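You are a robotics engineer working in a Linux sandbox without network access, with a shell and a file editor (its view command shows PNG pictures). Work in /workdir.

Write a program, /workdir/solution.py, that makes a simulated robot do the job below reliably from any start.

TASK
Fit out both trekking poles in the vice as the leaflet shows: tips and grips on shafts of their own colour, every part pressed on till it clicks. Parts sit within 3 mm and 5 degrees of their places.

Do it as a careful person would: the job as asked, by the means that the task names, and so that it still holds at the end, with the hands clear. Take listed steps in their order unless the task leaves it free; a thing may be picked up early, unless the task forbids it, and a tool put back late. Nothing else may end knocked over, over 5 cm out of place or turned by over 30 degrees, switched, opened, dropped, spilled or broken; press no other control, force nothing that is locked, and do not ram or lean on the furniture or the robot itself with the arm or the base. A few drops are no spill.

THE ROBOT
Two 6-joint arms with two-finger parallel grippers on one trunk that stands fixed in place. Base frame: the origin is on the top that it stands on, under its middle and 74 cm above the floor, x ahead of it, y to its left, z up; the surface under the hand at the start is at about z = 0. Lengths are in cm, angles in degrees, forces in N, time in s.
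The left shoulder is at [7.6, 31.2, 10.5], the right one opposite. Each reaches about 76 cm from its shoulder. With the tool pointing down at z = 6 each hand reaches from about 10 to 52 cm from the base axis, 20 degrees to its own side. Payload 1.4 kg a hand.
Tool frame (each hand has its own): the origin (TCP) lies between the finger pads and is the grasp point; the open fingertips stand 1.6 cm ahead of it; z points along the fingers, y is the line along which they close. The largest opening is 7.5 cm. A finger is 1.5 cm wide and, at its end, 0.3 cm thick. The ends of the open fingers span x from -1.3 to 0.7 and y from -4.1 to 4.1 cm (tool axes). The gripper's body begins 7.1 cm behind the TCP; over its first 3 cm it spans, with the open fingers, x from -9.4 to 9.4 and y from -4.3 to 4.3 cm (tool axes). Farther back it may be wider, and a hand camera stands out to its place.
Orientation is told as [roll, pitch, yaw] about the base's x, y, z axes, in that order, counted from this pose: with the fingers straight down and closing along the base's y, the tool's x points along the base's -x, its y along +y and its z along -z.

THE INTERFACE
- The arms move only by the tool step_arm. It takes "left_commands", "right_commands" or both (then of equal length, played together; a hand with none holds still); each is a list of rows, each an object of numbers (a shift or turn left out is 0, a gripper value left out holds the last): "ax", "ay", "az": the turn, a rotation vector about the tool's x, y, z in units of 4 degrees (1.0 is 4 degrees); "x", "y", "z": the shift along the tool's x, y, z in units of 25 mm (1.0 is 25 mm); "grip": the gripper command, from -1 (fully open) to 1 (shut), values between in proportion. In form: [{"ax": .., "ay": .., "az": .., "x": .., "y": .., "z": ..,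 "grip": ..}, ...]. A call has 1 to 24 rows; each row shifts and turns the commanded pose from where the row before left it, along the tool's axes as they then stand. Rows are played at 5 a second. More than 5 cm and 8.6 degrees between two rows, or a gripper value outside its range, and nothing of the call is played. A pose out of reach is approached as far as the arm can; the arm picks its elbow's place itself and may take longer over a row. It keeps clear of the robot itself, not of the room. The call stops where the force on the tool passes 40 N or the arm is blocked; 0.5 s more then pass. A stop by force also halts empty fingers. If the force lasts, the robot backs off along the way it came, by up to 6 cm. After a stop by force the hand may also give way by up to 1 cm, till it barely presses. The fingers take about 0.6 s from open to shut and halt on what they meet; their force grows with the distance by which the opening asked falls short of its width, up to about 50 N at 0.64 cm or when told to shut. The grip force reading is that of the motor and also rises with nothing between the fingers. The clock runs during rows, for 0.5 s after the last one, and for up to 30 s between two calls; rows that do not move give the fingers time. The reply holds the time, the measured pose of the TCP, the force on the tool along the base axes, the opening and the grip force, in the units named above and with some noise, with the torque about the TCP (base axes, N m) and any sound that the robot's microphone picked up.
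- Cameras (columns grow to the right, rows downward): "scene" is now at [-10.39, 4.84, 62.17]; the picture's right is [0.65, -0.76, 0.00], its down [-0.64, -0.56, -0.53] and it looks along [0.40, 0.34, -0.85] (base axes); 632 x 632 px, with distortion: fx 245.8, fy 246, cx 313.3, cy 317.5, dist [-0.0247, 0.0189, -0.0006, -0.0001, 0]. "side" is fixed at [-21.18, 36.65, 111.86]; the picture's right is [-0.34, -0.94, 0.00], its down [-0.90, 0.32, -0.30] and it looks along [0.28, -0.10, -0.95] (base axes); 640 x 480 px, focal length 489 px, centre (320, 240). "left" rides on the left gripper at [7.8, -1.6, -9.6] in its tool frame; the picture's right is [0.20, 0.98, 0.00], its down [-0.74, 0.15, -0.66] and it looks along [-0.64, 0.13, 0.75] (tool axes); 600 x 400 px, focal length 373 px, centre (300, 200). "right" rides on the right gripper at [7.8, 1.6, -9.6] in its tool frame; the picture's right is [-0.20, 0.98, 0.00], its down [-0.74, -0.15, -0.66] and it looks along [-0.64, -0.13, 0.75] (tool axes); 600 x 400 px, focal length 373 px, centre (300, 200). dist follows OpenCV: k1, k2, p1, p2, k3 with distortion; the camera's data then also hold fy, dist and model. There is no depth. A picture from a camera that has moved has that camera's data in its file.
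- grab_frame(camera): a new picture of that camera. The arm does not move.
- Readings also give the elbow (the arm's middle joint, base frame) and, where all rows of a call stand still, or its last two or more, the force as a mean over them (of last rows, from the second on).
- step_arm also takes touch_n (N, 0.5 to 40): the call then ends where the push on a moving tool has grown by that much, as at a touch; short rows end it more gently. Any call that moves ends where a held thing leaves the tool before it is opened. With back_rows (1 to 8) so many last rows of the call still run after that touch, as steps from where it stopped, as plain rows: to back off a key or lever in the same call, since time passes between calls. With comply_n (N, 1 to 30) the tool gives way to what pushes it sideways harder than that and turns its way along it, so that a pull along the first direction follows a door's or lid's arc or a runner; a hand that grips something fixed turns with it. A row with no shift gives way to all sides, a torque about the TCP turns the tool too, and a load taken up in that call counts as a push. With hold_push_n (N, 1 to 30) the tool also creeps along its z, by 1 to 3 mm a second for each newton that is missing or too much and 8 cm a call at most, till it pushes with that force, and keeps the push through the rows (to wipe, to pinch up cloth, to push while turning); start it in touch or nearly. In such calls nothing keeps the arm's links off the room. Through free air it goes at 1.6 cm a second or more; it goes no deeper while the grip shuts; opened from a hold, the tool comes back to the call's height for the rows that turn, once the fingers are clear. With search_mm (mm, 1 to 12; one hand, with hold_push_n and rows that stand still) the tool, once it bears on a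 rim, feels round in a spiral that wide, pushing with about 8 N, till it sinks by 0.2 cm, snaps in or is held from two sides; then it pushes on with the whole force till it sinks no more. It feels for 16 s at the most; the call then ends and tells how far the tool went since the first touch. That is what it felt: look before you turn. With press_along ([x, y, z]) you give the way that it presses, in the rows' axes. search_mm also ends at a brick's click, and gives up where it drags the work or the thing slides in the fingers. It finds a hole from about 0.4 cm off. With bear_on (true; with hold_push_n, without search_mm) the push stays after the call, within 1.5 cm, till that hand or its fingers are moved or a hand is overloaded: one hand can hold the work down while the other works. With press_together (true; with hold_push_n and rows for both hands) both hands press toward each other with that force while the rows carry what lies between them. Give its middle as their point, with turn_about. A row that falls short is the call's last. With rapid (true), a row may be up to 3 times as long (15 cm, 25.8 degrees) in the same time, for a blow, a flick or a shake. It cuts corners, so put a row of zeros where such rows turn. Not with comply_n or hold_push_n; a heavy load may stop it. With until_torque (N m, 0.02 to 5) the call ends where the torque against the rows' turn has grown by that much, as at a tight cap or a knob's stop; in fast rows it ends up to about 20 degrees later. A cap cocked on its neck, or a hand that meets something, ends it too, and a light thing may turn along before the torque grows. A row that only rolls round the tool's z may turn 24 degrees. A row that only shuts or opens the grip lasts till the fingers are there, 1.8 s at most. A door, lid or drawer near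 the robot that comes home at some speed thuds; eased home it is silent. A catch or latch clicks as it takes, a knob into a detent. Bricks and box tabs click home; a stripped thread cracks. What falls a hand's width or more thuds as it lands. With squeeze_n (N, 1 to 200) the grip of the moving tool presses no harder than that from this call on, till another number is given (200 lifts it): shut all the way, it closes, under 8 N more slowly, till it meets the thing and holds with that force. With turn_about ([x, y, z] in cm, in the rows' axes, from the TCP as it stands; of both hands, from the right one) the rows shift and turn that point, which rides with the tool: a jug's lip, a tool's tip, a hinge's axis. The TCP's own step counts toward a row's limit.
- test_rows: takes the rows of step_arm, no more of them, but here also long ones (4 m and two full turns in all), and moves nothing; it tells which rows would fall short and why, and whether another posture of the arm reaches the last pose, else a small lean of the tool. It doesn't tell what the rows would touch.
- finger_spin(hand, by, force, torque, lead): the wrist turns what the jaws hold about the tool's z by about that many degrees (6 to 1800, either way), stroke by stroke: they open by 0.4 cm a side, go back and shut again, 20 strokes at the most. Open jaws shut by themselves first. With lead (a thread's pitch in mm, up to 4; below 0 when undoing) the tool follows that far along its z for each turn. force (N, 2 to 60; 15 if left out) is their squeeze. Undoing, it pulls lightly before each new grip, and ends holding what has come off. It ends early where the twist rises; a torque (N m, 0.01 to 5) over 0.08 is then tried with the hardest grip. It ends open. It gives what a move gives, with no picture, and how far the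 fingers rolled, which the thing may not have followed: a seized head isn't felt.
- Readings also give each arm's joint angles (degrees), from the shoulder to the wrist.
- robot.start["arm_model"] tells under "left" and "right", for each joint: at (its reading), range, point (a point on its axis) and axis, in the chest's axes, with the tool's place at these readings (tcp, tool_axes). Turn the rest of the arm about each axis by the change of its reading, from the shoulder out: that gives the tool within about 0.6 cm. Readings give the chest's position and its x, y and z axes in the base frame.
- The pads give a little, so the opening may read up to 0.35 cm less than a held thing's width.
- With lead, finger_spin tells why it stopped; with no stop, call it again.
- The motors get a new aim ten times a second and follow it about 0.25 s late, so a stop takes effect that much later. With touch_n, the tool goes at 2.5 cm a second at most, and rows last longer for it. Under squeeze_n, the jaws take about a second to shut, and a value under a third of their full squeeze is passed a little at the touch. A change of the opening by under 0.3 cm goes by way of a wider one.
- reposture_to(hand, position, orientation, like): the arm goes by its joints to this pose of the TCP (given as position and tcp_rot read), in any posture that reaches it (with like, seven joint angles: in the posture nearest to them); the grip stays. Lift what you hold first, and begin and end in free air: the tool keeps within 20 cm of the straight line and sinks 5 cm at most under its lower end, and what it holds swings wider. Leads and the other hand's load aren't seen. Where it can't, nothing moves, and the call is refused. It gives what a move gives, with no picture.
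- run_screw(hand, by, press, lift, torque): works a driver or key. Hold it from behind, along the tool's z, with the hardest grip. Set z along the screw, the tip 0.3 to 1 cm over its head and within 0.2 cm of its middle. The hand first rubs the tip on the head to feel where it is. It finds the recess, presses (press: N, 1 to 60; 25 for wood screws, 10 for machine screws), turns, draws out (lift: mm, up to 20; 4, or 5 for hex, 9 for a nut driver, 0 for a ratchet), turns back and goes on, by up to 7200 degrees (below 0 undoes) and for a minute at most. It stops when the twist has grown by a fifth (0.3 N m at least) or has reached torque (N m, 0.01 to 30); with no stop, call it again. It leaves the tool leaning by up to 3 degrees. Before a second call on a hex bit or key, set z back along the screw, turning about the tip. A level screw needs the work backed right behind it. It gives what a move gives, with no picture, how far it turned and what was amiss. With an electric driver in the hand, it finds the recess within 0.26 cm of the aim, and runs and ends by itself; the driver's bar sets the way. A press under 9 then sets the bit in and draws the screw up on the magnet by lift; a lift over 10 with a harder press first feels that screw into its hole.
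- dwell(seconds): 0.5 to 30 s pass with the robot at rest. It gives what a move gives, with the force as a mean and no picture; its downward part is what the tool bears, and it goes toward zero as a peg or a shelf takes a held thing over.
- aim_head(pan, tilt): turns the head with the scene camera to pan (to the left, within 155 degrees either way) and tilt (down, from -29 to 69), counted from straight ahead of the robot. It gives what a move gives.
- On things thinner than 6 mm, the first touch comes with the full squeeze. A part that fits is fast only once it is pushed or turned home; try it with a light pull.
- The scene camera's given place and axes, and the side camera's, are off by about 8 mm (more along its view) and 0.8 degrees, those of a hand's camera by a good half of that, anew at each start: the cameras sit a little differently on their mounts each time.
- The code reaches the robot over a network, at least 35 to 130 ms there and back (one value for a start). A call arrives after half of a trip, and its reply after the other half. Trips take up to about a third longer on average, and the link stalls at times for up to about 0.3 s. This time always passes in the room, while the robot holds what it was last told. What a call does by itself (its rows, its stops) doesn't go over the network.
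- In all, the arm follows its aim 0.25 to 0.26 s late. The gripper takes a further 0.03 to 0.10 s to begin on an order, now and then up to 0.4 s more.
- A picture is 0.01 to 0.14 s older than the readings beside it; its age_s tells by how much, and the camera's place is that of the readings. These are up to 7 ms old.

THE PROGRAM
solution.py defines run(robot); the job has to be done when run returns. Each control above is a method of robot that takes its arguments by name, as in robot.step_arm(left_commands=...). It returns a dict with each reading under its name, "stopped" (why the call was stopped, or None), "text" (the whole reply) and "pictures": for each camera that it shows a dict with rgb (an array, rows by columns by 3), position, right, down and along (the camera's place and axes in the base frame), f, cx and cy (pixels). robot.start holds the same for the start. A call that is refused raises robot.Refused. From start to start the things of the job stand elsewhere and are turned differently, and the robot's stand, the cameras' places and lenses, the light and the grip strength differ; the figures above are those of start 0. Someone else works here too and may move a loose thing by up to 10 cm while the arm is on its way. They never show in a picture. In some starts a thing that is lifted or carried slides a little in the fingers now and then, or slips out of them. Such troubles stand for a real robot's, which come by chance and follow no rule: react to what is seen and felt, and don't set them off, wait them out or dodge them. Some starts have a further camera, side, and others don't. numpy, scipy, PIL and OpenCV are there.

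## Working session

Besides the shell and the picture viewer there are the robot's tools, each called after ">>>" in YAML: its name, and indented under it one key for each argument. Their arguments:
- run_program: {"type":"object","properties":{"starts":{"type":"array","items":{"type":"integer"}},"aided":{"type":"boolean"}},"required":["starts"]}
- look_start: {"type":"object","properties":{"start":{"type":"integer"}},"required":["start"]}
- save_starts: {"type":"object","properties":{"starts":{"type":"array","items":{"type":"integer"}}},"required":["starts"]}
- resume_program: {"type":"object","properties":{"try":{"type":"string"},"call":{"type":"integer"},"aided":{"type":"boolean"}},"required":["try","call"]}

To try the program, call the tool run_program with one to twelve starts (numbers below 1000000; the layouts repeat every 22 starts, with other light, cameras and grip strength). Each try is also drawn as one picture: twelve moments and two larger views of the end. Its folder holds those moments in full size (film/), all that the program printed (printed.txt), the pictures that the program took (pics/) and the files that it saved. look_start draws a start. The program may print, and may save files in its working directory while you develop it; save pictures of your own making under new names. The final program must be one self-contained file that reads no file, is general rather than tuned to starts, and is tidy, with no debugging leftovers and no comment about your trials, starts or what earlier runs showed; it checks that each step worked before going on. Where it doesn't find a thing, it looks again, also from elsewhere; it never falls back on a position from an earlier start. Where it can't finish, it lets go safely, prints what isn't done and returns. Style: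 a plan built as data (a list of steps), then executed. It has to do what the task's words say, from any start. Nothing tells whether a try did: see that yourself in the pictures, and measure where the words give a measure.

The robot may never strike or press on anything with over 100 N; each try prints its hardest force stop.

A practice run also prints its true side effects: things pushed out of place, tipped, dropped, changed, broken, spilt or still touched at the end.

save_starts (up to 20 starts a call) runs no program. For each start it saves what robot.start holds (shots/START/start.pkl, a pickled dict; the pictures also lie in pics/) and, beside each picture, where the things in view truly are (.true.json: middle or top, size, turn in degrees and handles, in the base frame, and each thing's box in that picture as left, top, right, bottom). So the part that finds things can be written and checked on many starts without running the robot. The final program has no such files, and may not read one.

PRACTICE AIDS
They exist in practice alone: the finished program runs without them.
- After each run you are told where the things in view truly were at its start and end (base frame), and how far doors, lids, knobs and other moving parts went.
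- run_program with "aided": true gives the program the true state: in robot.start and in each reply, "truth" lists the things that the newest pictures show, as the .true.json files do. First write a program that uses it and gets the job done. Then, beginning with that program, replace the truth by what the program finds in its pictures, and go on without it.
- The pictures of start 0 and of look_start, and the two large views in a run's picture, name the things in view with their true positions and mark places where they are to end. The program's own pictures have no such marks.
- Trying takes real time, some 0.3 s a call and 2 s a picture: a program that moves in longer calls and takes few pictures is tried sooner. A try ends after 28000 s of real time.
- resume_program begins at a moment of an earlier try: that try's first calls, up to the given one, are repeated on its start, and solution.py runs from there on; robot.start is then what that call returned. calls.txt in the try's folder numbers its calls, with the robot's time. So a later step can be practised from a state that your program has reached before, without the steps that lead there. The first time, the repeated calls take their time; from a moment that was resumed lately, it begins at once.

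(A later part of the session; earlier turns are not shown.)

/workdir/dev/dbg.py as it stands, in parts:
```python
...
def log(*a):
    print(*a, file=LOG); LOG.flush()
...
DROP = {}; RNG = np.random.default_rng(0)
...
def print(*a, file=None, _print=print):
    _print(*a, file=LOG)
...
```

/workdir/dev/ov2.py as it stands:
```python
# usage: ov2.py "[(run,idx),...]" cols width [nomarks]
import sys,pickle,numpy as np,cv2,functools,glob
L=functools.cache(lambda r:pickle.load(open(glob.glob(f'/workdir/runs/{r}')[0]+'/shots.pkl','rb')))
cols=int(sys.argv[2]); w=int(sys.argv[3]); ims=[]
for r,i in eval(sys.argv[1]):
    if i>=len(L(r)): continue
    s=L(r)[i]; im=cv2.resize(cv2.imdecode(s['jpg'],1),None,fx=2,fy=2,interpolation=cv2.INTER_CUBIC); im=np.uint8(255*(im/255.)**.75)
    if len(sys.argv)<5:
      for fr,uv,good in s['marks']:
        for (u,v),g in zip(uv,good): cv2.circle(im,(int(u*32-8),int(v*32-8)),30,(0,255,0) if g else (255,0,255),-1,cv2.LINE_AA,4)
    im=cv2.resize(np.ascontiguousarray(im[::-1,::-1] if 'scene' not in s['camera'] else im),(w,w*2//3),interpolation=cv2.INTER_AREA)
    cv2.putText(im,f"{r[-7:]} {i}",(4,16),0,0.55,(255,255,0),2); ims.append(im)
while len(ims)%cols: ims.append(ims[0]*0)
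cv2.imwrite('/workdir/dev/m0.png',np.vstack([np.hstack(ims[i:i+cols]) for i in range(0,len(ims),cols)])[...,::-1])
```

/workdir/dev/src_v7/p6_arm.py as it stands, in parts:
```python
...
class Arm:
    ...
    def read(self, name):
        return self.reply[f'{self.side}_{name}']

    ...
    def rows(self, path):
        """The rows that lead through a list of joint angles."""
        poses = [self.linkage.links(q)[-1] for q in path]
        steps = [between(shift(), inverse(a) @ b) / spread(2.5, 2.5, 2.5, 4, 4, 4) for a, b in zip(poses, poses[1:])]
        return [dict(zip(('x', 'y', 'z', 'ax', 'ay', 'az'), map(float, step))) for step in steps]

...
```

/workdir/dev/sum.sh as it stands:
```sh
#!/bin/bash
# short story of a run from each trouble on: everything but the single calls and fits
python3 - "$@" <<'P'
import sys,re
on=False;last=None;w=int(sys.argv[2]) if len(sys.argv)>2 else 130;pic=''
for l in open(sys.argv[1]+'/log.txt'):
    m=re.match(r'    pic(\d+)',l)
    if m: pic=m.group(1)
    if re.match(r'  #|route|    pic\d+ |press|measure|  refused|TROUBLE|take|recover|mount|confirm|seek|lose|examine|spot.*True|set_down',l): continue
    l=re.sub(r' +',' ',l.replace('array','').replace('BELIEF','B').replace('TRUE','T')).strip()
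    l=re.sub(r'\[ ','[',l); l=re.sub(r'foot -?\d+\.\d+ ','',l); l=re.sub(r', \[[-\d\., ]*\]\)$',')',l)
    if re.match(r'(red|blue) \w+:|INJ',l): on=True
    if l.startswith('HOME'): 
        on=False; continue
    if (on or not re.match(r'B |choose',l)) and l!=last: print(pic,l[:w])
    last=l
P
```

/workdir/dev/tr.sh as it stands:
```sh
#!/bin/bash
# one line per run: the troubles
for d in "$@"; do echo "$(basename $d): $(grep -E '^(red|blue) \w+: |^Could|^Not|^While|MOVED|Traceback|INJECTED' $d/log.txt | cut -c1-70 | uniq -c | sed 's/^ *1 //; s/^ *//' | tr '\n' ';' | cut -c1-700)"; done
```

>>> run_program:
  starts: [54,55,56,57,59,60,61,62]
  aided: true

```text
start 54: the program ran to its end; ended at 1051 s after 606 calls; force stops 0; side effects: none; picture: runs/026_start54/film.png
truly, at the start (base frame, cm): red pole tip middle [5.0, 45.3, 4.6], turned -62.0 degrees; mud basket middle [7.1, 53.2, 1.8], turned -62.0 degrees; rubber foot middle [1.3, 50.2, 2.8], turned -62.0 degrees; red pole grip middle [10.7, 48.3, 7.0], turned -62.0 degrees; grip cap middle [-1.3, 44.8, 2.0], turned -62.0 degrees; blue pole tip middle [16.6, -7.2, 4.6], turned -68.0 degrees; mud basket middle [24.0, -10.7, 1.8], turned -68.0 degrees; rubber foot middle [18.0, -13.2, 2.8], turned -68.0 degrees; blue pole grip middle [22.7, -4.8, 7.0], turned -68.0 degrees; grip cap middle [12.2, -11.7, 2.0], turned -68.0 degrees; leaflet middle [37.2, 33.8, 13.3], turned -83.0 degrees; left peg board middle [4.5, 48.4, 1.3], turned -62.0 degrees; right peg board middle [18.7, -9.6, 1.3], turned -68.0 degrees
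truly, at the end (base frame, cm): red pole tip middle [16.0, 36.5, 9.5], turned -130.0 degrees; mud basket middle [16.0, 36.5, 7.9], turned -117.0 degrees; rubber foot middle [16.1, 36.6, 12.5], turned -134.0 degrees; red pole grip middle [16.0, 27.5, 10.5], turned -124.0 degrees; grip cap middle [16.0, 27.5, 16.5], turned -116.0 degrees; blue pole tip middle [16.0, 18.5, 9.5], turned -10.0 degrees; mud basket middle [16.0, 18.5, 7.9], turned 9.0 degrees; rubber foot middle [16.1, 18.4, 12.5], turned -64.0 degrees; blue pole grip middle [16.0, 9.5, 10.5], turned -68.0 degrees; grip cap middle [16.0, 9.5, 16.5], turned -93.0 degrees; left peg board middle [4.5, 48.4, 1.3], turned -62.0 degrees; leaflet middle [37.2, 33.8, 13.3], turned -83.0 degrees; right peg board middle [18.7, -9.6, 1.3], turned -68.0 degrees

start 55: the program ran to its end; ended at 2017 s after 855 calls; force stops 0; side effects: none; picture: runs/026_start55/film.png
truly, at the start (base frame, cm): red pole tip middle [6.8, 50.8, 4.6], turned -61.0 degrees; mud basket middle [8.6, 58.7, 1.8], turned -61.0 degrees; rubber foot middle [2.9, 55.5, 2.8], turned -61.0 degrees; red pole grip middle [12.4, 54.0, 7.0], turned -61.0 degrees; grip cap middle [0.5, 50.1, 2.0], turned -61.0 degrees; blue pole tip middle [16.4, -5.3, 4.6], turned -93.0 degrees; mud basket middle [21.5, -11.6, 1.8], turned -93.0 degrees; rubber foot middle [15.0, -11.3, 2.8], turned -93.0 degrees; blue pole grip middle [22.8, -5.7, 7.0], turned -93.0 degrees; grip cap middle [10.4, -7.5, 2.0], turned -93.0 degrees; leaflet middle [43.6, 13.2, 13.3], turned -89.0 degrees; right peg board middle [17.2, -8.4, 1.3], turned -93.0 degrees; left peg board middle [6.1, 53.9, 1.3], turned -61.0 degrees
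truly, at the end (base frame, cm): red pole tip middle [16.0, 36.5, 9.5], turned -116.0 degrees; mud basket middle [8.6, 58.7, 1.8], turned -61.0 degrees; rubber foot middle [2.9, 55.5, 2.8], turned -61.0 degrees; red pole grip middle [12.4, 54.0, 7.0], turned -61.0 degrees; grip cap middle [0.5, 50.1, 2.0], turned -61.0 degrees; blue pole tip middle [11.8, 21.8, 0.8], turned -12.0 degrees; mud basket middle [21.5, -11.6, 1.8], turned -93.0 degrees; rubber foot middle [15.0, -11.2, 2.8], turned -93.0 degrees; blue pole grip middle [22.9, -5.7, 7.0], turned -93.0 degrees; grip cap middle [10.4, -7.5, 2.0], turned -93.0 degrees; left peg board middle [6.1, 53.9, 1.3], turned -61.0 degrees; right peg board middle [17.2, -8.4, 1.3], turned -93.0 degrees; leaflet middle [43.6, 13.2, 13.3], turned -89.0 degrees

start 56: the program ran to its end; ended at 3012 s after 1335 calls; force stops 0; side effects: none; picture: runs/026_start56/film.png
truly, at the start (base frame, cm): red pole tip middle [8.7, 52.9, 4.6], turned -71.0 degrees; mud basket middle [12.0, 60.4, 1.8], turned -71.0 degrees; rubber foot middle [5.8, 58.3, 2.8], turned -71.0 degrees; red pole grip middle [14.8, 55.0, 7.0], turned -71.0 degrees; grip cap middle [2.4, 53.4, 2.0], turned -71.0 degrees; blue pole tip middle [15.3, -8.0, 4.6], turned -89.0 degrees; mud basket middle [20.8, -14.0, 1.8], turned -89.0 degrees; rubber foot middle [14.3, -14.0, 2.8], turned -89.0 degrees; blue pole grip middle [21.8, -7.9, 7.0], turned -89.0 degrees; grip cap middle [9.5, -10.6, 2.0], turned -89.0 degrees; leaflet middle [40.8, 21.5, 13.3], turned -105.0 degrees; right peg board middle [16.3, -11.0, 1.3], turned -89.0 degrees; left peg board middle [8.6, 56.1, 1.3], turned -71.0 degrees
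truly, at the end (base frame, cm): red pole tip middle [16.0, 36.5, 9.4], turned -166.0 degrees; mud basket middle [16.0, 36.5, 7.8], turned -91.0 degrees; rubber foot middle [16.0, 36.6, 12.4], turned -135.0 degrees; red pole grip middle [14.8, 55.0, 7.0], turned -71.0 degrees; grip cap middle [2.4, 53.4, 2.0], turned -71.0 degrees; blue pole tip middle [16.0, 18.5, 9.4], turned -30.0 degrees; mud basket middle [16.0, 18.5, 7.8], turned -82.0 degrees; rubber foot middle [8.9, -21.1, 1.2], turned -124.0 degrees; blue pole grip middle [21.6, -7.8, 7.0], turned -90.0 degrees; grip cap middle [9.4, -10.6, 2.0], turned -89.0 degrees; left peg board middle [8.6, 56.1, 1.3], turned -71.0 degrees; leaflet middle [40.8, 21.5, 13.3], turned -105.0 degrees; right peg board middle [16.2, -10.9, 1.3], turned -89.0 degrees

start 57: the program ran to its end; ended at 1014 s after 591 calls; force stops 0; side effects: none; picture: runs/026_start57/film.png
truly, at the start (base frame, cm): red pole tip middle [8.7, 49.3, 4.6], turned -72.0 degrees; mud basket middle [12.1, 56.7, 1.8], turned -72.0 degrees; rubber foot middle [5.9, 54.7, 2.8], turned -72.0 degrees; red pole grip middle [14.9, 51.3, 7.0], turned -72.0 degrees; grip cap middle [2.4, 49.9, 2.0], turned -72.0 degrees; blue pole tip middle [18.7, -5.8, 4.6], turned -98.0 degrees; mud basket middle [23.3, -12.6, 1.8], turned -98.0 degrees; rubber foot middle [16.9, -11.6, 2.8], turned -98.0 degrees; blue pole grip middle [25.2, -6.8, 7.0], turned -98.0 degrees; grip cap middle [12.6, -7.5, 2.0], turned -98.0 degrees; leaflet middle [43.6, 35.7, 13.3], turned -105.0 degrees; right peg board middle [19.3, -8.9, 1.3], turned -98.0 degrees; left peg board middle [8.8, 52.5, 1.3], turned -72.0 degrees
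truly, at the end (base frame, cm): red pole tip middle [16.0, 36.5, 9.4], turned -156.0 degrees; mud basket middle [16.0, 36.5, 7.8], turned -176.0 degrees; rubber foot middle [16.0, 36.5, 12.4], turned -131.0 degrees; red pole grip middle [16.0, 27.5, 10.5], turned -93.0 degrees; grip cap middle [16.0, 27.5, 16.5], turned 122.0 degrees; blue pole tip middle [16.1, 18.4, 9.5], turned 25.0 degrees; mud basket middle [16.0, 18.5, 7.9], turned -80.0 degrees; rubber foot middle [16.1, 18.4, 12.5], turned -73.0 degrees; blue pole grip middle [16.0, 9.5, 10.5], turned -100.0 degrees; grip cap middle [16.0, 9.5, 16.5], turned -83.0 degrees; left peg board middle [8.8, 52.6, 1.3], turned -72.0 degrees; leaflet middle [43.6, 35.7, 13.3], turned -105.0 degrees; right peg board middle [19.3, -8.9, 1.3], turned -98.0 degrees

start 59: the program ran to its end; ended at 1273 s after 679 calls; force stops 0; side effects: none; picture: runs/026_start59/film.png
truly, at the start (base frame, cm): red pole tip middle [21.7, 13.8, 4.6], turned -98.0 degrees; mud basket middle [28.0, 19.0, 1.8], turned -98.0 degrees; rubber foot middle [21.5, 19.9, 2.8], turned -98.0 degrees; red pole grip middle [28.1, 13.0, 7.0], turned -98.0 degrees; grip cap middle [16.3, 17.1, 2.0], turned -98.0 degrees; blue pole tip middle [3.1, -46.5, 4.6], turned -81.0 degrees; mud basket middle [9.4, -51.5, 1.8], turned -81.0 degrees; rubber foot middle [3.0, -52.5, 2.8], turned -81.0 degrees; blue pole grip middle [9.5, -45.5, 7.0], turned -81.0 degrees; grip cap middle [-2.3, -49.8, 2.0], turned -81.0 degrees; leaflet middle [39.0, -28.0, 13.3], turned -81.0 degrees; left peg board middle [23.1, 16.7, 1.3], turned -98.0 degrees; right peg board middle [4.5, -49.3, 1.3], turned -81.0 degrees
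truly, at the end (base frame, cm): red pole tip middle [16.0, -3.4, 9.4], turned 142.0 degrees; mud basket middle [16.0, -3.5, 7.8], turned 133.0 degrees; rubber foot middle [16.0, -3.4, 12.4], turned 29.0 degrees; red pole grip middle [28.1, 13.0, 7.0], turned -98.0 degrees; grip cap middle [16.3, 17.1, 2.0], turned -98.0 degrees; blue pole tip middle [16.0, -21.5, 9.4], turned -53.0 degrees; mud basket middle [16.0, -21.5, 7.8], turned 72.0 degrees; rubber foot middle [1.5, -48.7, 2.2], turned -131.0 degrees; blue pole grip middle [9.2, -44.2, 7.0], turned -79.0 degrees; grip cap middle [-2.5, -48.4, 2.0], turned -82.0 degrees; leaflet middle [39.2, -28.2, 13.3], turned -81.0 degrees; left peg board middle [23.1, 16.7, 1.3], turned -98.0 degrees; right peg board middle [4.3, -47.9, 1.3], turned -82.0 degrees

start 60: the program ran to its end; ended at 1054 s after 627 calls; force stops 0; side effects: none; picture: runs/026_start60/film.png
truly, at the start (base frame, cm): red pole tip middle [13.5, 8.1, 4.6], turned -87.0 degrees; mud basket middle [18.7, 14.3, 1.8], turned -87.0 degrees; rubber foot middle [12.2, 14.0, 2.8], turned -87.0 degrees; red pole grip middle [20.0, 8.4, 7.0], turned -87.0 degrees; grip cap middle [7.6, 10.3, 2.0], turned -87.0 degrees; blue pole tip middle [4.6, -45.7, 4.6], turned -106.0 degrees; mud basket middle [8.2, -53.0, 1.8], turned -106.0 degrees; rubber foot middle [1.9, -51.1, 2.8], turned -106.0 degrees; blue pole grip middle [10.8, -47.5, 7.0], turned -106.0 degrees; grip cap middle [-1.7, -46.4, 2.0], turned -106.0 degrees; leaflet middle [40.1, -8.1, 13.3], turned -87.0 degrees; left peg board middle [14.3, 11.1, 1.3], turned -87.0 degrees; right peg board middle [4.7, -48.8, 1.3], turned -106.0 degrees
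truly, at the end (base frame, cm): red pole tip middle [16.0, -3.5, 9.4], turned -20.0 degrees; mud basket middle [16.0, -3.5, 7.8], turned 176.0 degrees; rubber foot middle [16.0, -3.4, 12.4], turned -79.0 degrees; red pole grip middle [16.0, -12.5, 10.5], turned -83.0 degrees; grip cap middle [16.0, -12.5, 16.5], turned -121.0 degrees; blue pole tip middle [16.0, -21.5, 9.4], turned 133.0 degrees; mud basket middle [16.0, -21.5, 7.8], turned 6.0 degrees; rubber foot middle [16.1, -21.4, 12.4], turned 30.0 degrees; blue pole grip middle [16.0, -30.5, 10.5], turned -39.0 degrees; grip cap middle [16.0, -30.5, 16.5], turned 45.0 degrees; leaflet middle [40.1, -8.1, 13.3], turned -87.0 degrees; left peg board middle [14.3, 11.1, 1.3], turned -87.0 degrees; right peg board middle [4.7, -48.8, 1.3], turned -106.0 degrees

start 61: the program ran to its end; ended at 524 s after 284 calls; force stops 0; side effects: none; picture: runs/026_start61/film.png
truly, at the start (base frame, cm): red pole tip middle [14.3, 10.8, 4.6], turned -100.0 degrees; mud basket middle [20.8, 15.8, 1.8], turned -100.0 degrees; rubber foot middle [14.4, 16.9, 2.8], turned -100.0 degrees; red pole grip middle [20.7, 9.7, 7.0], turned -100.0 degrees; grip cap middle [9.1, 14.3, 2.0], turned -100.0 degrees; blue pole tip middle [9.7, -47.4, 4.6], turned -94.0 degrees; mud basket middle [14.8, -53.8, 1.8], turned -94.0 degrees; rubber foot middle [8.3, -53.4, 2.8], turned -94.0 degrees; blue pole grip middle [16.2, -47.9, 7.0], turned -94.0 degrees; grip cap middle [3.7, -49.5, 2.0], turned -94.0 degrees; leaflet middle [39.5, -21.1, 13.3], turned -83.0 degrees; right peg board middle [10.5, -50.5, 1.3], turned -94.0 degrees; left peg board middle [15.8, 13.6, 1.3], turned -100.0 degrees
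truly, at the end (base frame, cm): red pole tip middle [16.0, -3.5, 9.4], turned -24.0 degrees; mud basket middle [16.0, -3.5, 7.8], turned -103.0 degrees; rubber foot middle [14.4, 16.9, 2.8], turned -100.0 degrees; red pole grip middle [20.7, 9.7, 7.0], turned -100.0 degrees; grip cap middle [9.1, 14.3, 2.0], turned -100.0 degrees; blue pole tip middle [16.1, -21.5, 9.4], turned 80.0 degrees; mud basket middle [14.9, -54.3, 1.8], turned -94.0 degrees; rubber foot middle [8.3, -53.4, 2.8], turned -94.0 degrees; blue pole grip middle [16.2, -47.9, 7.0], turned -94.0 degrees; grip cap middle [3.7, -49.5, 2.0], turned -94.0 degrees; left peg board middle [15.8, 13.6, 1.3], turned -100.0 degrees; right peg board middle [10.5, -50.5, 1.3], turned -94.0 degrees
CRASH

start 62: the program ran to its end; ended at 755 s after 471 calls; force stops 0; side effects: none; picture: runs/026_start62/film.png
truly, at the start (base frame, cm): red pole tip middle [11.6, 10.5, 4.6], turned -100.0 degrees; mud basket middle [18.0, 15.5, 1.8], turned -100.0 degrees; rubber foot middle [11.6, 16.6, 2.8], turned -100.0 degrees; red pole grip middle [18.0, 9.4, 7.0], turned -100.0 degrees; grip cap middle [6.3, 14.0, 2.0], turned -100.0 degrees; blue pole tip middle [10.3, -47.1, 4.6], turned -80.0 degrees; mud basket middle [16.7, -52.1, 1.8], turned -80.0 degrees; rubber foot middle [10.3, -53.2, 2.8], turned -80.0 degrees; blue pole grip middle [16.7, -46.0, 7.0], turned -80.0 degrees; grip cap middle [5.0, -50.5, 2.0], turned -80.0 degrees; right peg board middle [11.8, -49.9, 1.3], turned -80.0 degrees; leaflet middle [41.8, -7.6, 13.3], turned -99.0 degrees; left peg board middle [13.1, 13.3, 1.3], turned -100.0 degrees
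truly, at the end (base frame, cm): red pole tip middle [16.0, -3.5, 9.4], turned -23.0 degrees; mud basket middle [16.0, -3.5, 7.8], turned -84.0 degrees; rubber foot middle [16.0, -3.4, 12.4], turned -93.0 degrees; red pole grip middle [16.0, -12.5, 10.5], turned -105.0 degrees; grip cap middle [16.0, -12.5, 16.5], turned -142.0 degrees; blue pole tip middle [16.0, -21.5, 9.4], turned 84.0 degrees; mud basket middle [16.0, -21.5, 7.8], turned 3.0 degrees; rubber foot middle [16.0, -21.5, 12.4], turned 25.0 degrees; blue pole grip middle [16.0, -30.5, 10.5], turned -55.0 degrees; grip cap middle [16.0, -30.5, 16.5], turned 31.0 degrees; leaflet middle [41.8, -7.6, 13.3], turned -99.0 degrees; right peg board middle [11.8, -49.9, 1.3], turned -80.0 degrees; left peg board middle [13.0, 13.3, 1.3], turned -100.0 degrees
```

```bash
cd /workdir; dev/tr.sh runs/026*; grep -B25 -A25 Traceback runs/026_start61/log.txt | cut -c1-180 | grep -v "^    ~\|^    \^" | tail -50
```

```text
026_start54: INJECTED DROP at row 3;blue basket: it has slipped out of the fingers;INJECTED DROP at row 1;blue cap: it has slipped out of the fingers;
026_start55: INJECTED DROP at row 2;red tip: it has slipped out of the fingers;INJECTED DROP at row 0;blue tip: it has slipped out of the fingers;3 blue tip: no hand could get at it;blue tip: it is nowhere to be seen;3 blue tip: no hand could get at it;blue tip: it is nowhere to be seen;Could not fit the blue tip: it is nowhere to be seen.;Not done: fit the blue tip, fit the red basket, fit the blue basket, f;
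026_start56: blue tip: it has slipped out of the fingers;blue tip: the arm was stopped: stopped in row 2 (left hand): the held ;INJECTED board shift blue [-2.42 -3.77];blue basket: it is not where it should be;red foot: it has slipped out of the fingers;red foot: the arm was stopped: stopped in row 2 (left hand): the held ;INJECTED no hand;red foot: no hand could get at it;INJECTED DROP at row 2;blue foot: it has slipped out of the fingers;2 blue foot: no hand could get at it;3 blue foot: it is nowhere to be seen;Could not fit the blue foot: it is nowhere to be seen.;Not done: fit the blue foot, fit the red grip, fit the blue grip, fit ;
026_start57: INJECTED DROP at row 1;blue tip: it has slipped out of the fingers;INJECTED DROP at row 4;red basket: it has slipped out of the fingers;INJECTED no hand;red basket: no hand could get at it;INJECTED DROP at row 0;red grip: it has slipped out of the fingers;red grip: it did not click;red cap: it is not where it should be;INJECTED DROP at row 0;red cap: it has slipped out of the fingers;
026_start59: INJECTED DROP at row 0;red tip: it has slipped out of the fingers;INJECTED board shift blue [3.72 0.18];blue tip: it is not where it should be;INJECTED DROP at row 9;blue tip: it has slipped out of the fingers;3 blue tip: no hand could get at it;blue tip: the blue foot has been moved;MOVED right peg board [  4.5 -49.3 -81. ] [  4.  -47.6 -82. ] call 310;blue tip: no hand could get at it;blue basket: the blue basket has been moved;INJECTED DROP at row 9;red foot: it has slipped out of the fingers;2 blue foot: no hand could get at it;18 blue foot: there is no place to look from;Could not fit the blue foot: there is no place to look from.;Not done: fit the blue foot, fit the red grip, fit the b
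026_start60: INJECTED DROP at row 12;blue tip: it has slipped out of the fingers;INJECTED DROP at row 2;red basket: it has slipped out of the fingers;INJECTED no hand;red basket: no hand could get at it;red basket: it is not where it should be;red basket: no hand could get at it;INJECTED DROP at row 3;red grip: it has slipped out of the fingers;INJECTED board shift blue [-6.95 -2.79];blue grip: it is not where it should be;
026_start61: INJECTED DROP at row 4;blue basket: it has slipped out of the fingers;Traceback (most recent call last):;
026_start62: INJECTED DROP at row 1;red tip: it has slipped out of the fingers;INJECTED board shift blue [8.45 0.88];blue foot: it is not where it should be;
    pic84 blue  [0. 0. 0. 0. 0. 0.] FAILED 0.00 n=0 
    pic84 leaflet [-0.25 -0.3  -0.01 -0.04  0.04  0.31] ok 0.94 n=88 
    pic85 evidence
patches []
patches []
next [ 11.32 -30.19   0.  ] 0
  #276 t=509 R 1 rows  grip -1.00 [ 20.92 -19.09  17.13] F [ 0.8 -0.8 -0.5] w 7.46 0.1 
route [17.13 22.  ]
route [17.13 17.52]
route [17.13 17.52]
  #278 t=513 R 12 rows   [ 16.71 -30.85  17.49] F [-0.3  1.6 -1.8] w 7.46 0.1 
    pic86 vice  [0. 0. 0. 0. 0. 0.] FAILED 0.00 n=10 
    pic86 red   [ 0.  0.  0. -0.  0.  0.] FAILED 0.00 n=0 
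    pic86 blue  [ 0.12  0.09  0.02  0.13 -0.58  0.16] ok 0.94 n=136 
    pic86 leaflet [ 0.18  0.36 -0.    0.02 -0.    0.07] ok 1.00 n=65 
    pic87 evidence
patches [array([ 15.5 , -52.79,   1.  ])]
patches [array([ 15.5 , -52.79,   1.  ])]
next [ 53.87 -82.65   0.  ] 0
  #280 t=515 R 1 rows  grip -1.00 [ 16.71 -30.86  17.5 ] F [0.4 0.5 0.1] w 7.46 0.2 
route [17.5 22. ]
route [17.5  17.82]
route [17.5  17.82]
  #282 t=520 R 15 rows   [ 35.77 -43.97  26.57] F [0.7 0.8 1.6] w 7.46 0.1 
  #283 t=524 R 15 rows   [ 40.77 -70.48  17.71] F [ 1.1 -1.7 -1.3] w 7.46 0.1 
Traceback (most recent call last):
  File "solution.py", line 1951, in run
    try: _run(Spy(robot))
         ~~~~^^^^^^^^^^^^
  File "solution.py", line 1806, in run
    step(fitter, *arguments)
  File "solution.py", line 1771, in fit_out
    self.take(part)
  File "solution.py", line 1858, in new
    try: out = old(self, *a, **k)
               ~~~^^^^^^^^^^^^^^^
  File "solution.py", line 1858, in new
    try: out = old(self, *a, **k)
               ~~~^^^^^^^^^^^^^^^
  File "solution.py", line 1602, in take
    self.locate(part)
  File "solution.py", line 1918, in locate
    _locate(self, part); frame = self.belief.things[part].frame
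  File "solution.py", line 1544, in locate
    if not (self.seek_on_stub(part) or self.seek(part, 50)):
                                       ~~~~~~~~~^^^^^^^^^^
  File "solution.py", line 1858, in new
```

```bash
cd /workdir && dev/sum.sh runs/026_start55 110 | head -50
```

```text
 DROPS {'red tip': 1, 'blue tip': 3, 'red basket': 1, 'red foot': 1, 'blue cap': 1}
10 INJECTED DROP at row 2
10 red tip: it has slipped out of the fingers
11 next [6.21 48.75 0. ] 0
13 patches [([5.59, 50.09, 1. ])]
14 B red tip [5.64 48.76 4.61] tilt 0.5 T ([5.5, 48.8, 4.6], 0)
14 choose red tip left lean 0 hold 3.0 twist 7
19 B red tip [5.6 48.79 7.44] tilt 0.3 T ([5.6, 48.8, 7.5], 0)
22 B red tip [15.85 36.49 9.46] tilt 0.5 T ([16.0, 36.5, 9.5], 1)
23 choose blue tip left lean -0 hold 2.9 twist -63
28 B blue tip [16.42 -5.36 7.4 ] tilt 1.2 T ([16.5, -5.3, 7.5], 1)
29 INJECTED DROP at row 0
29 blue tip: it has slipped out of the fingers
30 next [15.82 18.53 0. ] 0
32 patches []
32 next [8.28 18.68 0. ] 0
34 patches []
34 next [1.28 18.43 -0. ] 0
36 patches []
36 next [11.03 23.69 -0. ] 0
38 patches []
38 overview
39 patches [([11.6 , 20.65, 0. ])]
39 next [11.6 20.65 0. ] 1
41 patches [([11.83, 21.16, 0. ])]
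42 B blue tip [11.72 21.63 0.87] tilt 96.5 T ([11.8, 21.8, 0.8], 96)
42 shove blue tip
48 blue tip: no hand could get at it
48 next [10.95 18.15 0. ] 0
50 patches []
50 next [8.13 18.64 0. ] 0
52 patches []
52 next [1.88 18.4 -0. ] 0
54 patches []
54 next [11.13 22.64 -0. ] 0
56 patches []
56 overview
57 patches [([11.65, 20.62, 0. ])]
57 next [11.65 20.62 0. ] 1
59 patches [([11.88, 21.13, 0. ])]
60 B blue tip [11.74 21.59 0.87] tilt 96.5 T ([11.8, 21.8, 0.8], 96)
60 shove blue tip
60 blue tip: no hand could get at it
60 next [10.97 18.12 0. ] 0
62 patches []
62 next [8.16 18.63 0. ] 0
64 patches []
64 next [1.91 18.39 -0. ] 0
66 patches []
66 next [11.16 22.38 -0. ] 0
```

```bash
cd /workdir && tail -14 runs/026_start61/log.txt | cut -c1-180; dev/sum.sh runs/026_start61 110 | sed -n '/INJECTED DROP/,$p' | head -24; grep -n -A42 "^shove blue tip" runs/026_start55/log.txt | head -50 | grep -v shading | cut -c1-170
```

```text
  File "solution.py", line 1512, in seek
    picture = self.view(target + UP, target[2] + max(shape.top, 4) + 5 if hinted else 17, hinted == 2)
  File "solution.py", line 1410, in view
    return arm.photo()
           ~~~~~~~~~^^
  File "solution.py", line 1007, in photo
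    self.note(reply, picture.given @ inverse(self.mount))
    ~~~~~~~~~^^^^^^^^^^^^^^^^^^^^^^^^^^^^^^^^^^^^^^^^^^^^
  File "solution.py", line 999, in note
    self.belief.forget_stray(self.side, np.abs(q - self.q).max())
                                               ~~^~~~~~~~
TypeError: unsupported operand type(s) for -: 'NoneType' and 'float'

real time 825.0421831607819
45 INJECTED DROP at row 4
45 blue basket: it has slipped out of the fingers
46 next [14.78 -53.75 0. ] 0
48 patches [([15.04, -53.54, 1. ])]
50 next [15.04 -53.54 1. ] 1
52 patches [([15.19, -53.51, 1. ])]
54 next [15.04 -53.54 1. ] 2
56 patches [([15.36, -53.62, 1. ])]
58 next [31.36 -63.17 0. ] 0
60 patches []
60 overview
61 patches []
61 next [13.58 -37.69 0. ] 0
63 patches [([15.55, -52.88, 1. ])]
63 next [-3.17 -38.2 -0. ] 0
65 patches []
65 next [1.12 -77.2 0. ] 0
67 patches []
67 next [4.58 -39.2 -0. ] 0
69 patches [([15.12, -53.77, 1. ])]
69 next [24.07 -27.43 0. ] 0
71 patches []
71 next [31.37 -82.67 0. ] 0
73 patches []
331:shove blue tip
332-route [11.41 22.  ]
333-route [11.41 22.  ]
334-  #143 t=298 L 17 rows   [16.71 45.48 21.91] F [ 0.6 -1.2 -1. ] w 7.47 0.0 
335-measure vice 17
336-route [21.86 22.  ]
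337-route [21.86 17.69]
338-route [21.86 17.69]
339-  #145 t=303 R 19 rows   [ 32.8  -24.22  21.15] F [0.9 0.8 1.3] w 7.51 0.0 
340-  #146 t=308 R 19 rows   [12.59  5.05 17.71] F [ 0.3 -1.6 -1.2] w 7.51 0.1 
341-    pic43 vice  [-1.13  0.72 -0.07  1.48  0.46 -0.47] ok 0.97 n=340 
342-    pic43 leaflet [-0.06 -0.21  0.   -0.04  0.15 -0.29] ok 0.97 n=32 
343-  #148 t=310 R 1 rows  grip 0.20 [12.59  5.12 17.71] F [-0.1  0.3  0.1] w 2.96 0.1 
344-    pic44 right [-0.06  0.09  0.59 -0.01  0.19 -0.28] ok 0.98 n=86 
345-  #150 t=312 R 1 rows  grip -1.00 [12.61  5.11 17.71] F [-0.7 -0.3 -0.9] w 7.49 0.1 
346-    pic45 right [-0.06  0.08  0.57 -0.01  0.26 -0.38] ok 0.97 n=58 
347-measure vice 13
348-route [17.72 22.  ]
349-route [17.72 13.38]
350-route [17.72 13.38]
351-  #153 t=315 R 5 rows   [14.29  8.2  13.39] F [-0.6 -0.8 -1.4] w 7.49 0.0 
352-    pic46 vice  [-0.13 -0.03 -0.03  0.09 -0.04  0.26] ok 0.98 n=358 
353-    pic46 leaflet [-0.05 -0.36  0.   -0.01  0.05 -0.  ] ok 0.93 n=27 
354-  #155 t=318 R 1 rows  grip 0.20 [14.36  8.2  13.38] F [ 0.9 -0.4 -0.8] w 3.04 0.0 
355-    pic47 right [-0.06  0.07  0.56 -0.02  0.28 -0.41] ok 0.93 n=94 
356-  #157 t=320 R 1 rows  grip -1.00 [14.36  8.25 13.41] F [-0.4  0.   0.6] w 7.51 0.0 
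357-    pic48 right [-0.04  0.06  0.52 -0.1   0.33 -0.49] ok 0.95 n=80 
358-lose blue tip
359-TROUBLE in take no hand could get at it
360-TROUBLE in take no hand could get at it
361-blue tip: no hand could get at it
362-recover blue tip
363-  #159 t=322 R 7 rows   [14.32  8.26 15.92] F [ 0.3 -3.6 -1.4] w 7.51 0.0 
364-route [15.92 22.  ]
365-take blue tip
366-seek blue tip 50
367-next [10.95 18.15  0.  ] 0
368-route [15.92 22.  ]
369-route [15.92 22.  ]
370-  #160 t=328 R 21 rows   [ 34.77 -24.13  21.03] F [0.9 1.6 0. ] w 7.51 0.1 
371-  #161 t=333 R 21 rows   [ 16.82 -45.6   22.18] F [ 0.8 -1.2  1.4] w 7.51 0.1 
372-  #162 t=334 L 1 rows  grip -1.00 [16.72 45.48 21.91] F [ 0.5 -0.2 -0.5] w 7.47 0.0 
373-route [21.91 22.  ]
--
458:shove blue tip
459-route [11.37 22.  ]
460-route [11.37 22.  ]
461-  #190 t=403 L 17 rows   [16.99 45.62 21.96] F [ 0.9 -0.1  0.6] w 7.47 0.1 
462-lose blue tip
463-TROUBLE in take no hand could get at it
```

```bash
cd /workdir && python3 dev/ov2.py "[('026_start55',41),('026_start55',42),('026_start55',43),('026_start55',60)]" 2 700
```

```text
(no output)
```

View /workdir/dev/m0.png

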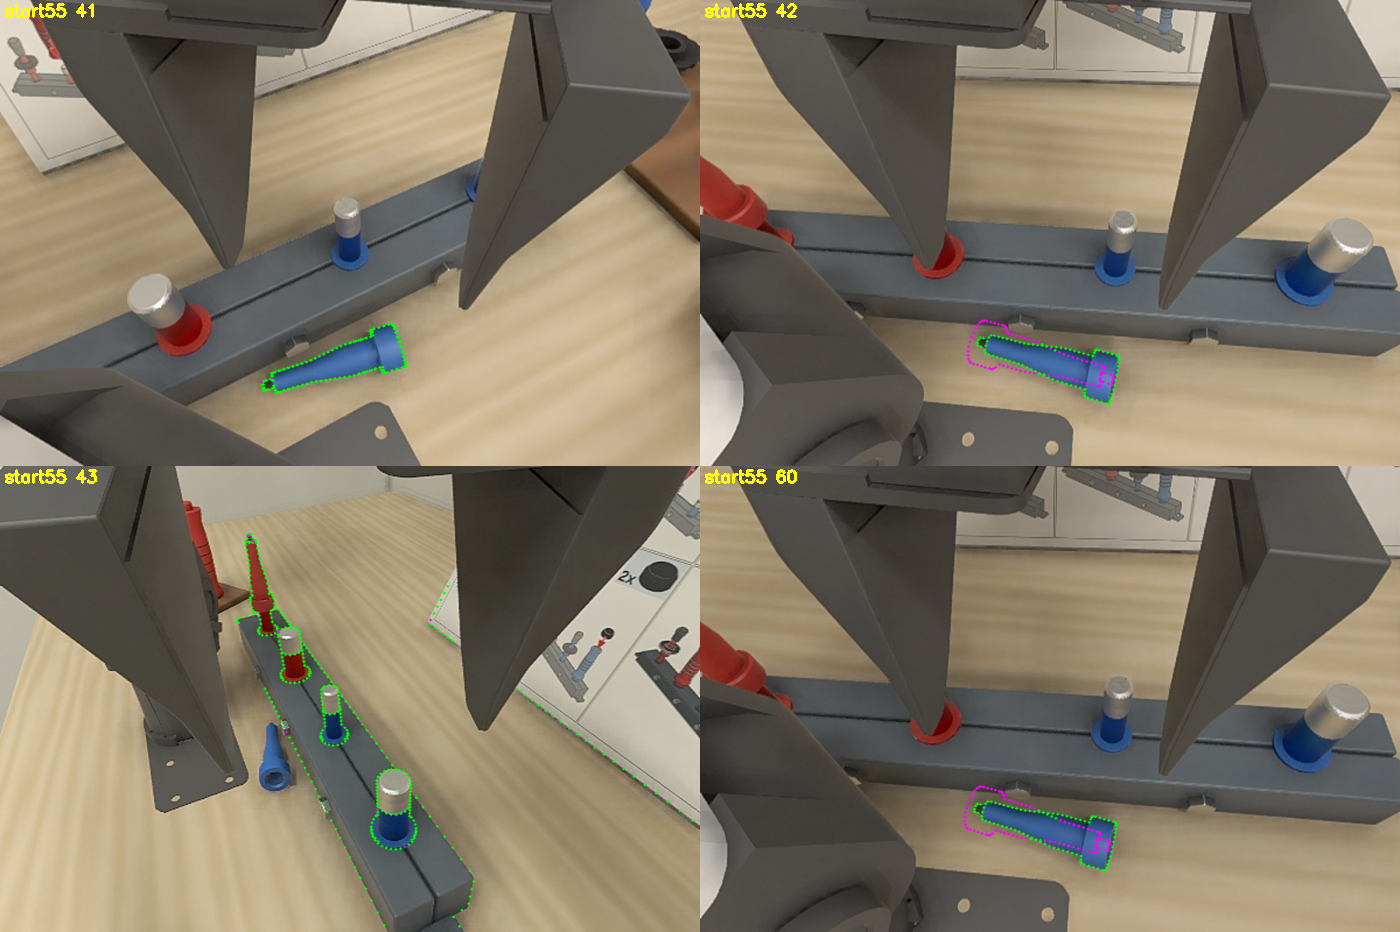

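```bash
cd /workdir && python3 - <<'E'
import glob,re
seen=set(); n=0
for d in sorted(glob.glob('runs/0[012]*')):
    try: L=open(d+'/log.txt').read().split('\n')
    except: continue
    st=d.split('start')[1]; seen.add(st); t0=None; inj=False; calls=[]
    for i,l in enumerate(L):
        m=re.match(r'  #\d+ t=(\d+) . (\d+) rows(.*?)\[(.*?)\].* w ([\d.]+)',l)
        if 'INJECTED DROP' in l: inj=True
        if m:
            if 'grip 1.00' in l: t0=int(m[1]); inj=False; calls=[]
            else: calls.append(m)
        if re.match(r'(red|blue) \w+: it has slipped',l) and not inj and calls:
            c=calls[-1]; print(d[5:],l[:10],'dt',int(c[1])-t0,'call',len(calls),'rows',c[2],c[3].strip(),c[4])
print(len(seen))
E
```

```text
015_start21 blue foot: dt 6 call 2 rows 8    6.15 -50.71  18.72
015_start21 blue foot: dt 4 call 1 rows 8    5.24 -51.73   7.69
018_start25 blue tip:  dt 8 call 2 rows 10   11.13 -46.02  19.19
019_start15 blue tip:  dt 12 call 3 rows 13    3.55 -47.33  21.95
019_start15 blue cap:  dt 8 call 2 rows 9   -1.82 -50.25  20.85
019_start20 red tip: i dt 2 call 1 rows 6  21.85  4.12  6.27
020_start15 blue tip:  dt 18 call 5 rows 16   18.08 -23.91  12.79
020_start20 blue tip:  dt 8 call 2 rows 14    4.11 -47.92  16.08
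023_start46 red tip: i dt 7 call 2 rows 10   8.47 48.52 19.03
023_start46 blue foot: dt 5 call 2 rows 5  19.21 -9.87 13.06
024_start58 blue cap:  dt 8 call 2 rows 17   11.15 -50.21  16.55
025_start53 red cap: i dt 2 call 1 rows 7   5.37 53.88  5.83
026_start56 blue tip:  dt 6 call 2 rows 5  14.47 -9.42 13.22
026_start56 red foot:  dt 2 call 1 rows 6   4.28 59.3   7.62
62
```

```bash
cd /workdir && dev/sum.sh runs/026_start56 100 | sed -n '/INJECTED DROP/,$p' | grep -v "next\|patches \[\]" | head -40; echo; dev/sum.sh runs/026_start59 100 | sed -n '/DROP at row 9/,$p' | grep -v "next\|patches\|choose" | head -60
```

```text
96 INJECTED DROP at row 2
96 blue foot: it has slipped out of the fingers
105 overview
114 patches [([11.6 , -23.26, 0. ])]
116 patches [([11.31, -21.26, 0. ])]
117 B blue foot [10.69 -21.3 1.11] tilt 82.3 T ([10.4, -20.8, 1.2], 83)
117 shove blue foot
118 blue foot: no hand could get at it
118 BACKED OUT 1 of 13
126 overview
147 patches [([11.02, -24.51, 0. ])]
149 patches [([11. , -22.25, 0. ])]
150 B blue foot [9.97 -21.97 1.15] tilt 82.7 T ([9.7, -21.5, 1.2], 82)
150 shove blue foot
151 blue foot: no hand could get at it
159 overview
242 blue foot: it is nowhere to be seen
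250 overview
333 blue foot: it is nowhere to be seen
341 overview
410 patches [([10.46, -24.49, 0. ])]
426 blue foot: it is nowhere to be seen
426 Could not fit the blue foot: it is nowhere to be seen.
426 Not done: fit the blue foot, fit the red grip, fit the blue grip, fit the red cap, fit the blue cap,
426 real time 2940.7621564865112

62 INJECTED DROP at row 9
62 blue tip: it has slipped out of the fingers
66 B blue tip [6.08 -51.54 1.92] tilt 96.3 T ([5.7, -50.9, 1.8], 96)
66 shove blue tip
67 blue tip: no hand could get at it
71 B blue tip [6.03 -51.65 1.88] tilt 96.5 T ([5.7, -50.9, 1.8], 96)
71 shove blue tip
72 blue tip: no hand could get at it
76 B blue tip [5.95 -51.66 1.81] tilt 97.4 T ([5.7, -50.9, 1.8], 96)
76 shove blue tip
77 blue tip: no hand could get at it
78 blue tip: the blue foot has been moved
81 B blue foot [1.97 -50.68 2.12] tilt 81.0 T ([1.9, -49.8, 2.2], 82)
85 B blue tip [4.81 -48.79 1.84] tilt 97.2 T ([4.7, -47.9, 1.8], 96)
85 shove blue tip
86 MOVED right peg board [4.5 -49.3 -81. ] [4. -47.6 -82. ] call 310
86 blue tip: no hand could get at it
96 B blue tip [4.37 -45.28 1.92] tilt 96.4 T ([4.2, -44.4, 1.8], 96)
100 B blue tip [4.34 -45.07 4.93] tilt 95.9 T ([4.3, -44.4, 4.9], 97)
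102 B blue tip [23.91 -59.8 0.82] tilt 97.3 T ([23.8, -59.1, 0.8], 96)
103 B blue tip [23.59 -59.82 0.65] tilt 97.8 T ([23.8, -59.1, 0.8], 96)
110 B blue tip [24.02 -59.89 3.3 ] tilt 96.7 T ([23.9, -59.0, 3.4], 97)
112 B blue tip [24.07 -59.73 3.52] tilt 0.1 T ([24.2, -58.8, 3.6], 0)
113 B blue tip [24.3 -59.68 3.52] tilt 0.7 T ([24.2, -58.8, 3.6], 0)
117 B blue tip [24.26 -59.53 6.1 ] tilt 0.5 T ([24.2, -58.8, 6.2], 0)
119 B blue tip [16.16 -22.21 9.44] tilt 0.0 T ([16.0, -21.5, 9.4], 1)
125 B red basket [27.72 18.18 4.75] tilt 0.8 T ([28.0, 19.0, 4.7], 0)
132 B red basket [15.93 -4.18 7.85] tilt 0.3 T ([16.0, -3.5, 7.8], 0)
135 blue basket: the blue basket has been moved
143 B blue basket [9.55 -51.08 1.98] tilt 4.9 T ([9.4, -50.3, 1.8], 0)
148 B blue basket [9.57 -51.13 4.82] tilt 1.6 T ([9.4, -50.4, 4.7], 0)
153 B blue basket [15.98 -22.29 7.87] tilt 0.3 T ([16.0, -21.5, 7.8], 1)
160 B red foot [21.64 19.16 6.06] tilt 1.0 T ([21.5, 19.9, 6.1], 0)
160 INJECTED DROP at row 9
160 red foot: it has slipped out of the fingers
165 B red foot [29.86 1.4 1.19] tilt 80.8 T ([29.8, 2.2, 1.2], 83)
170 B red foot [29.98 1.49 4.06] tilt 82.3 T ([29.9, 2.2, 4.1], 83)
172 B red foot [33.05 -2.68 1.87] tilt 0.0 T ([32.8, -1.9, 1.8], 0)
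173 B red foot [32.97 -2.75 1.82] tilt 1.0 T ([32.8, -1.9, 1.8], 0)
177 B red foot [33.07 -2.56 4.64] tilt 1.4 T ([33.0, -1.8, 4.7], 0)
179 straighten red foot
180 B red foot [16.01 -4.14 12.4 ] tilt 1.0 T ([16.0, -3.4, 12.4], 1)
182 B blue foot [1.55 -49.51 2.18] tilt 81.5 T ([1.4, -48.6, 2.2], 82)
182 shove blue foot
183 blue foot: no hand could get at it
187 B blue foot [1.59 -49.6 2.2 ] tilt 78.8 T ([1.5, -48.7, 2.2], 82)
187 shove blue foot
187 blue foot: no hand could get at it
187 blue foot: there is no place to look from
187 Could not fit the blue foot: there is no place to look from.
187 Not done: fit the blue foot, fit the red grip, fit the blue grip, fit the red cap, fit the blue cap,
187 real time 1752.729374408722
```

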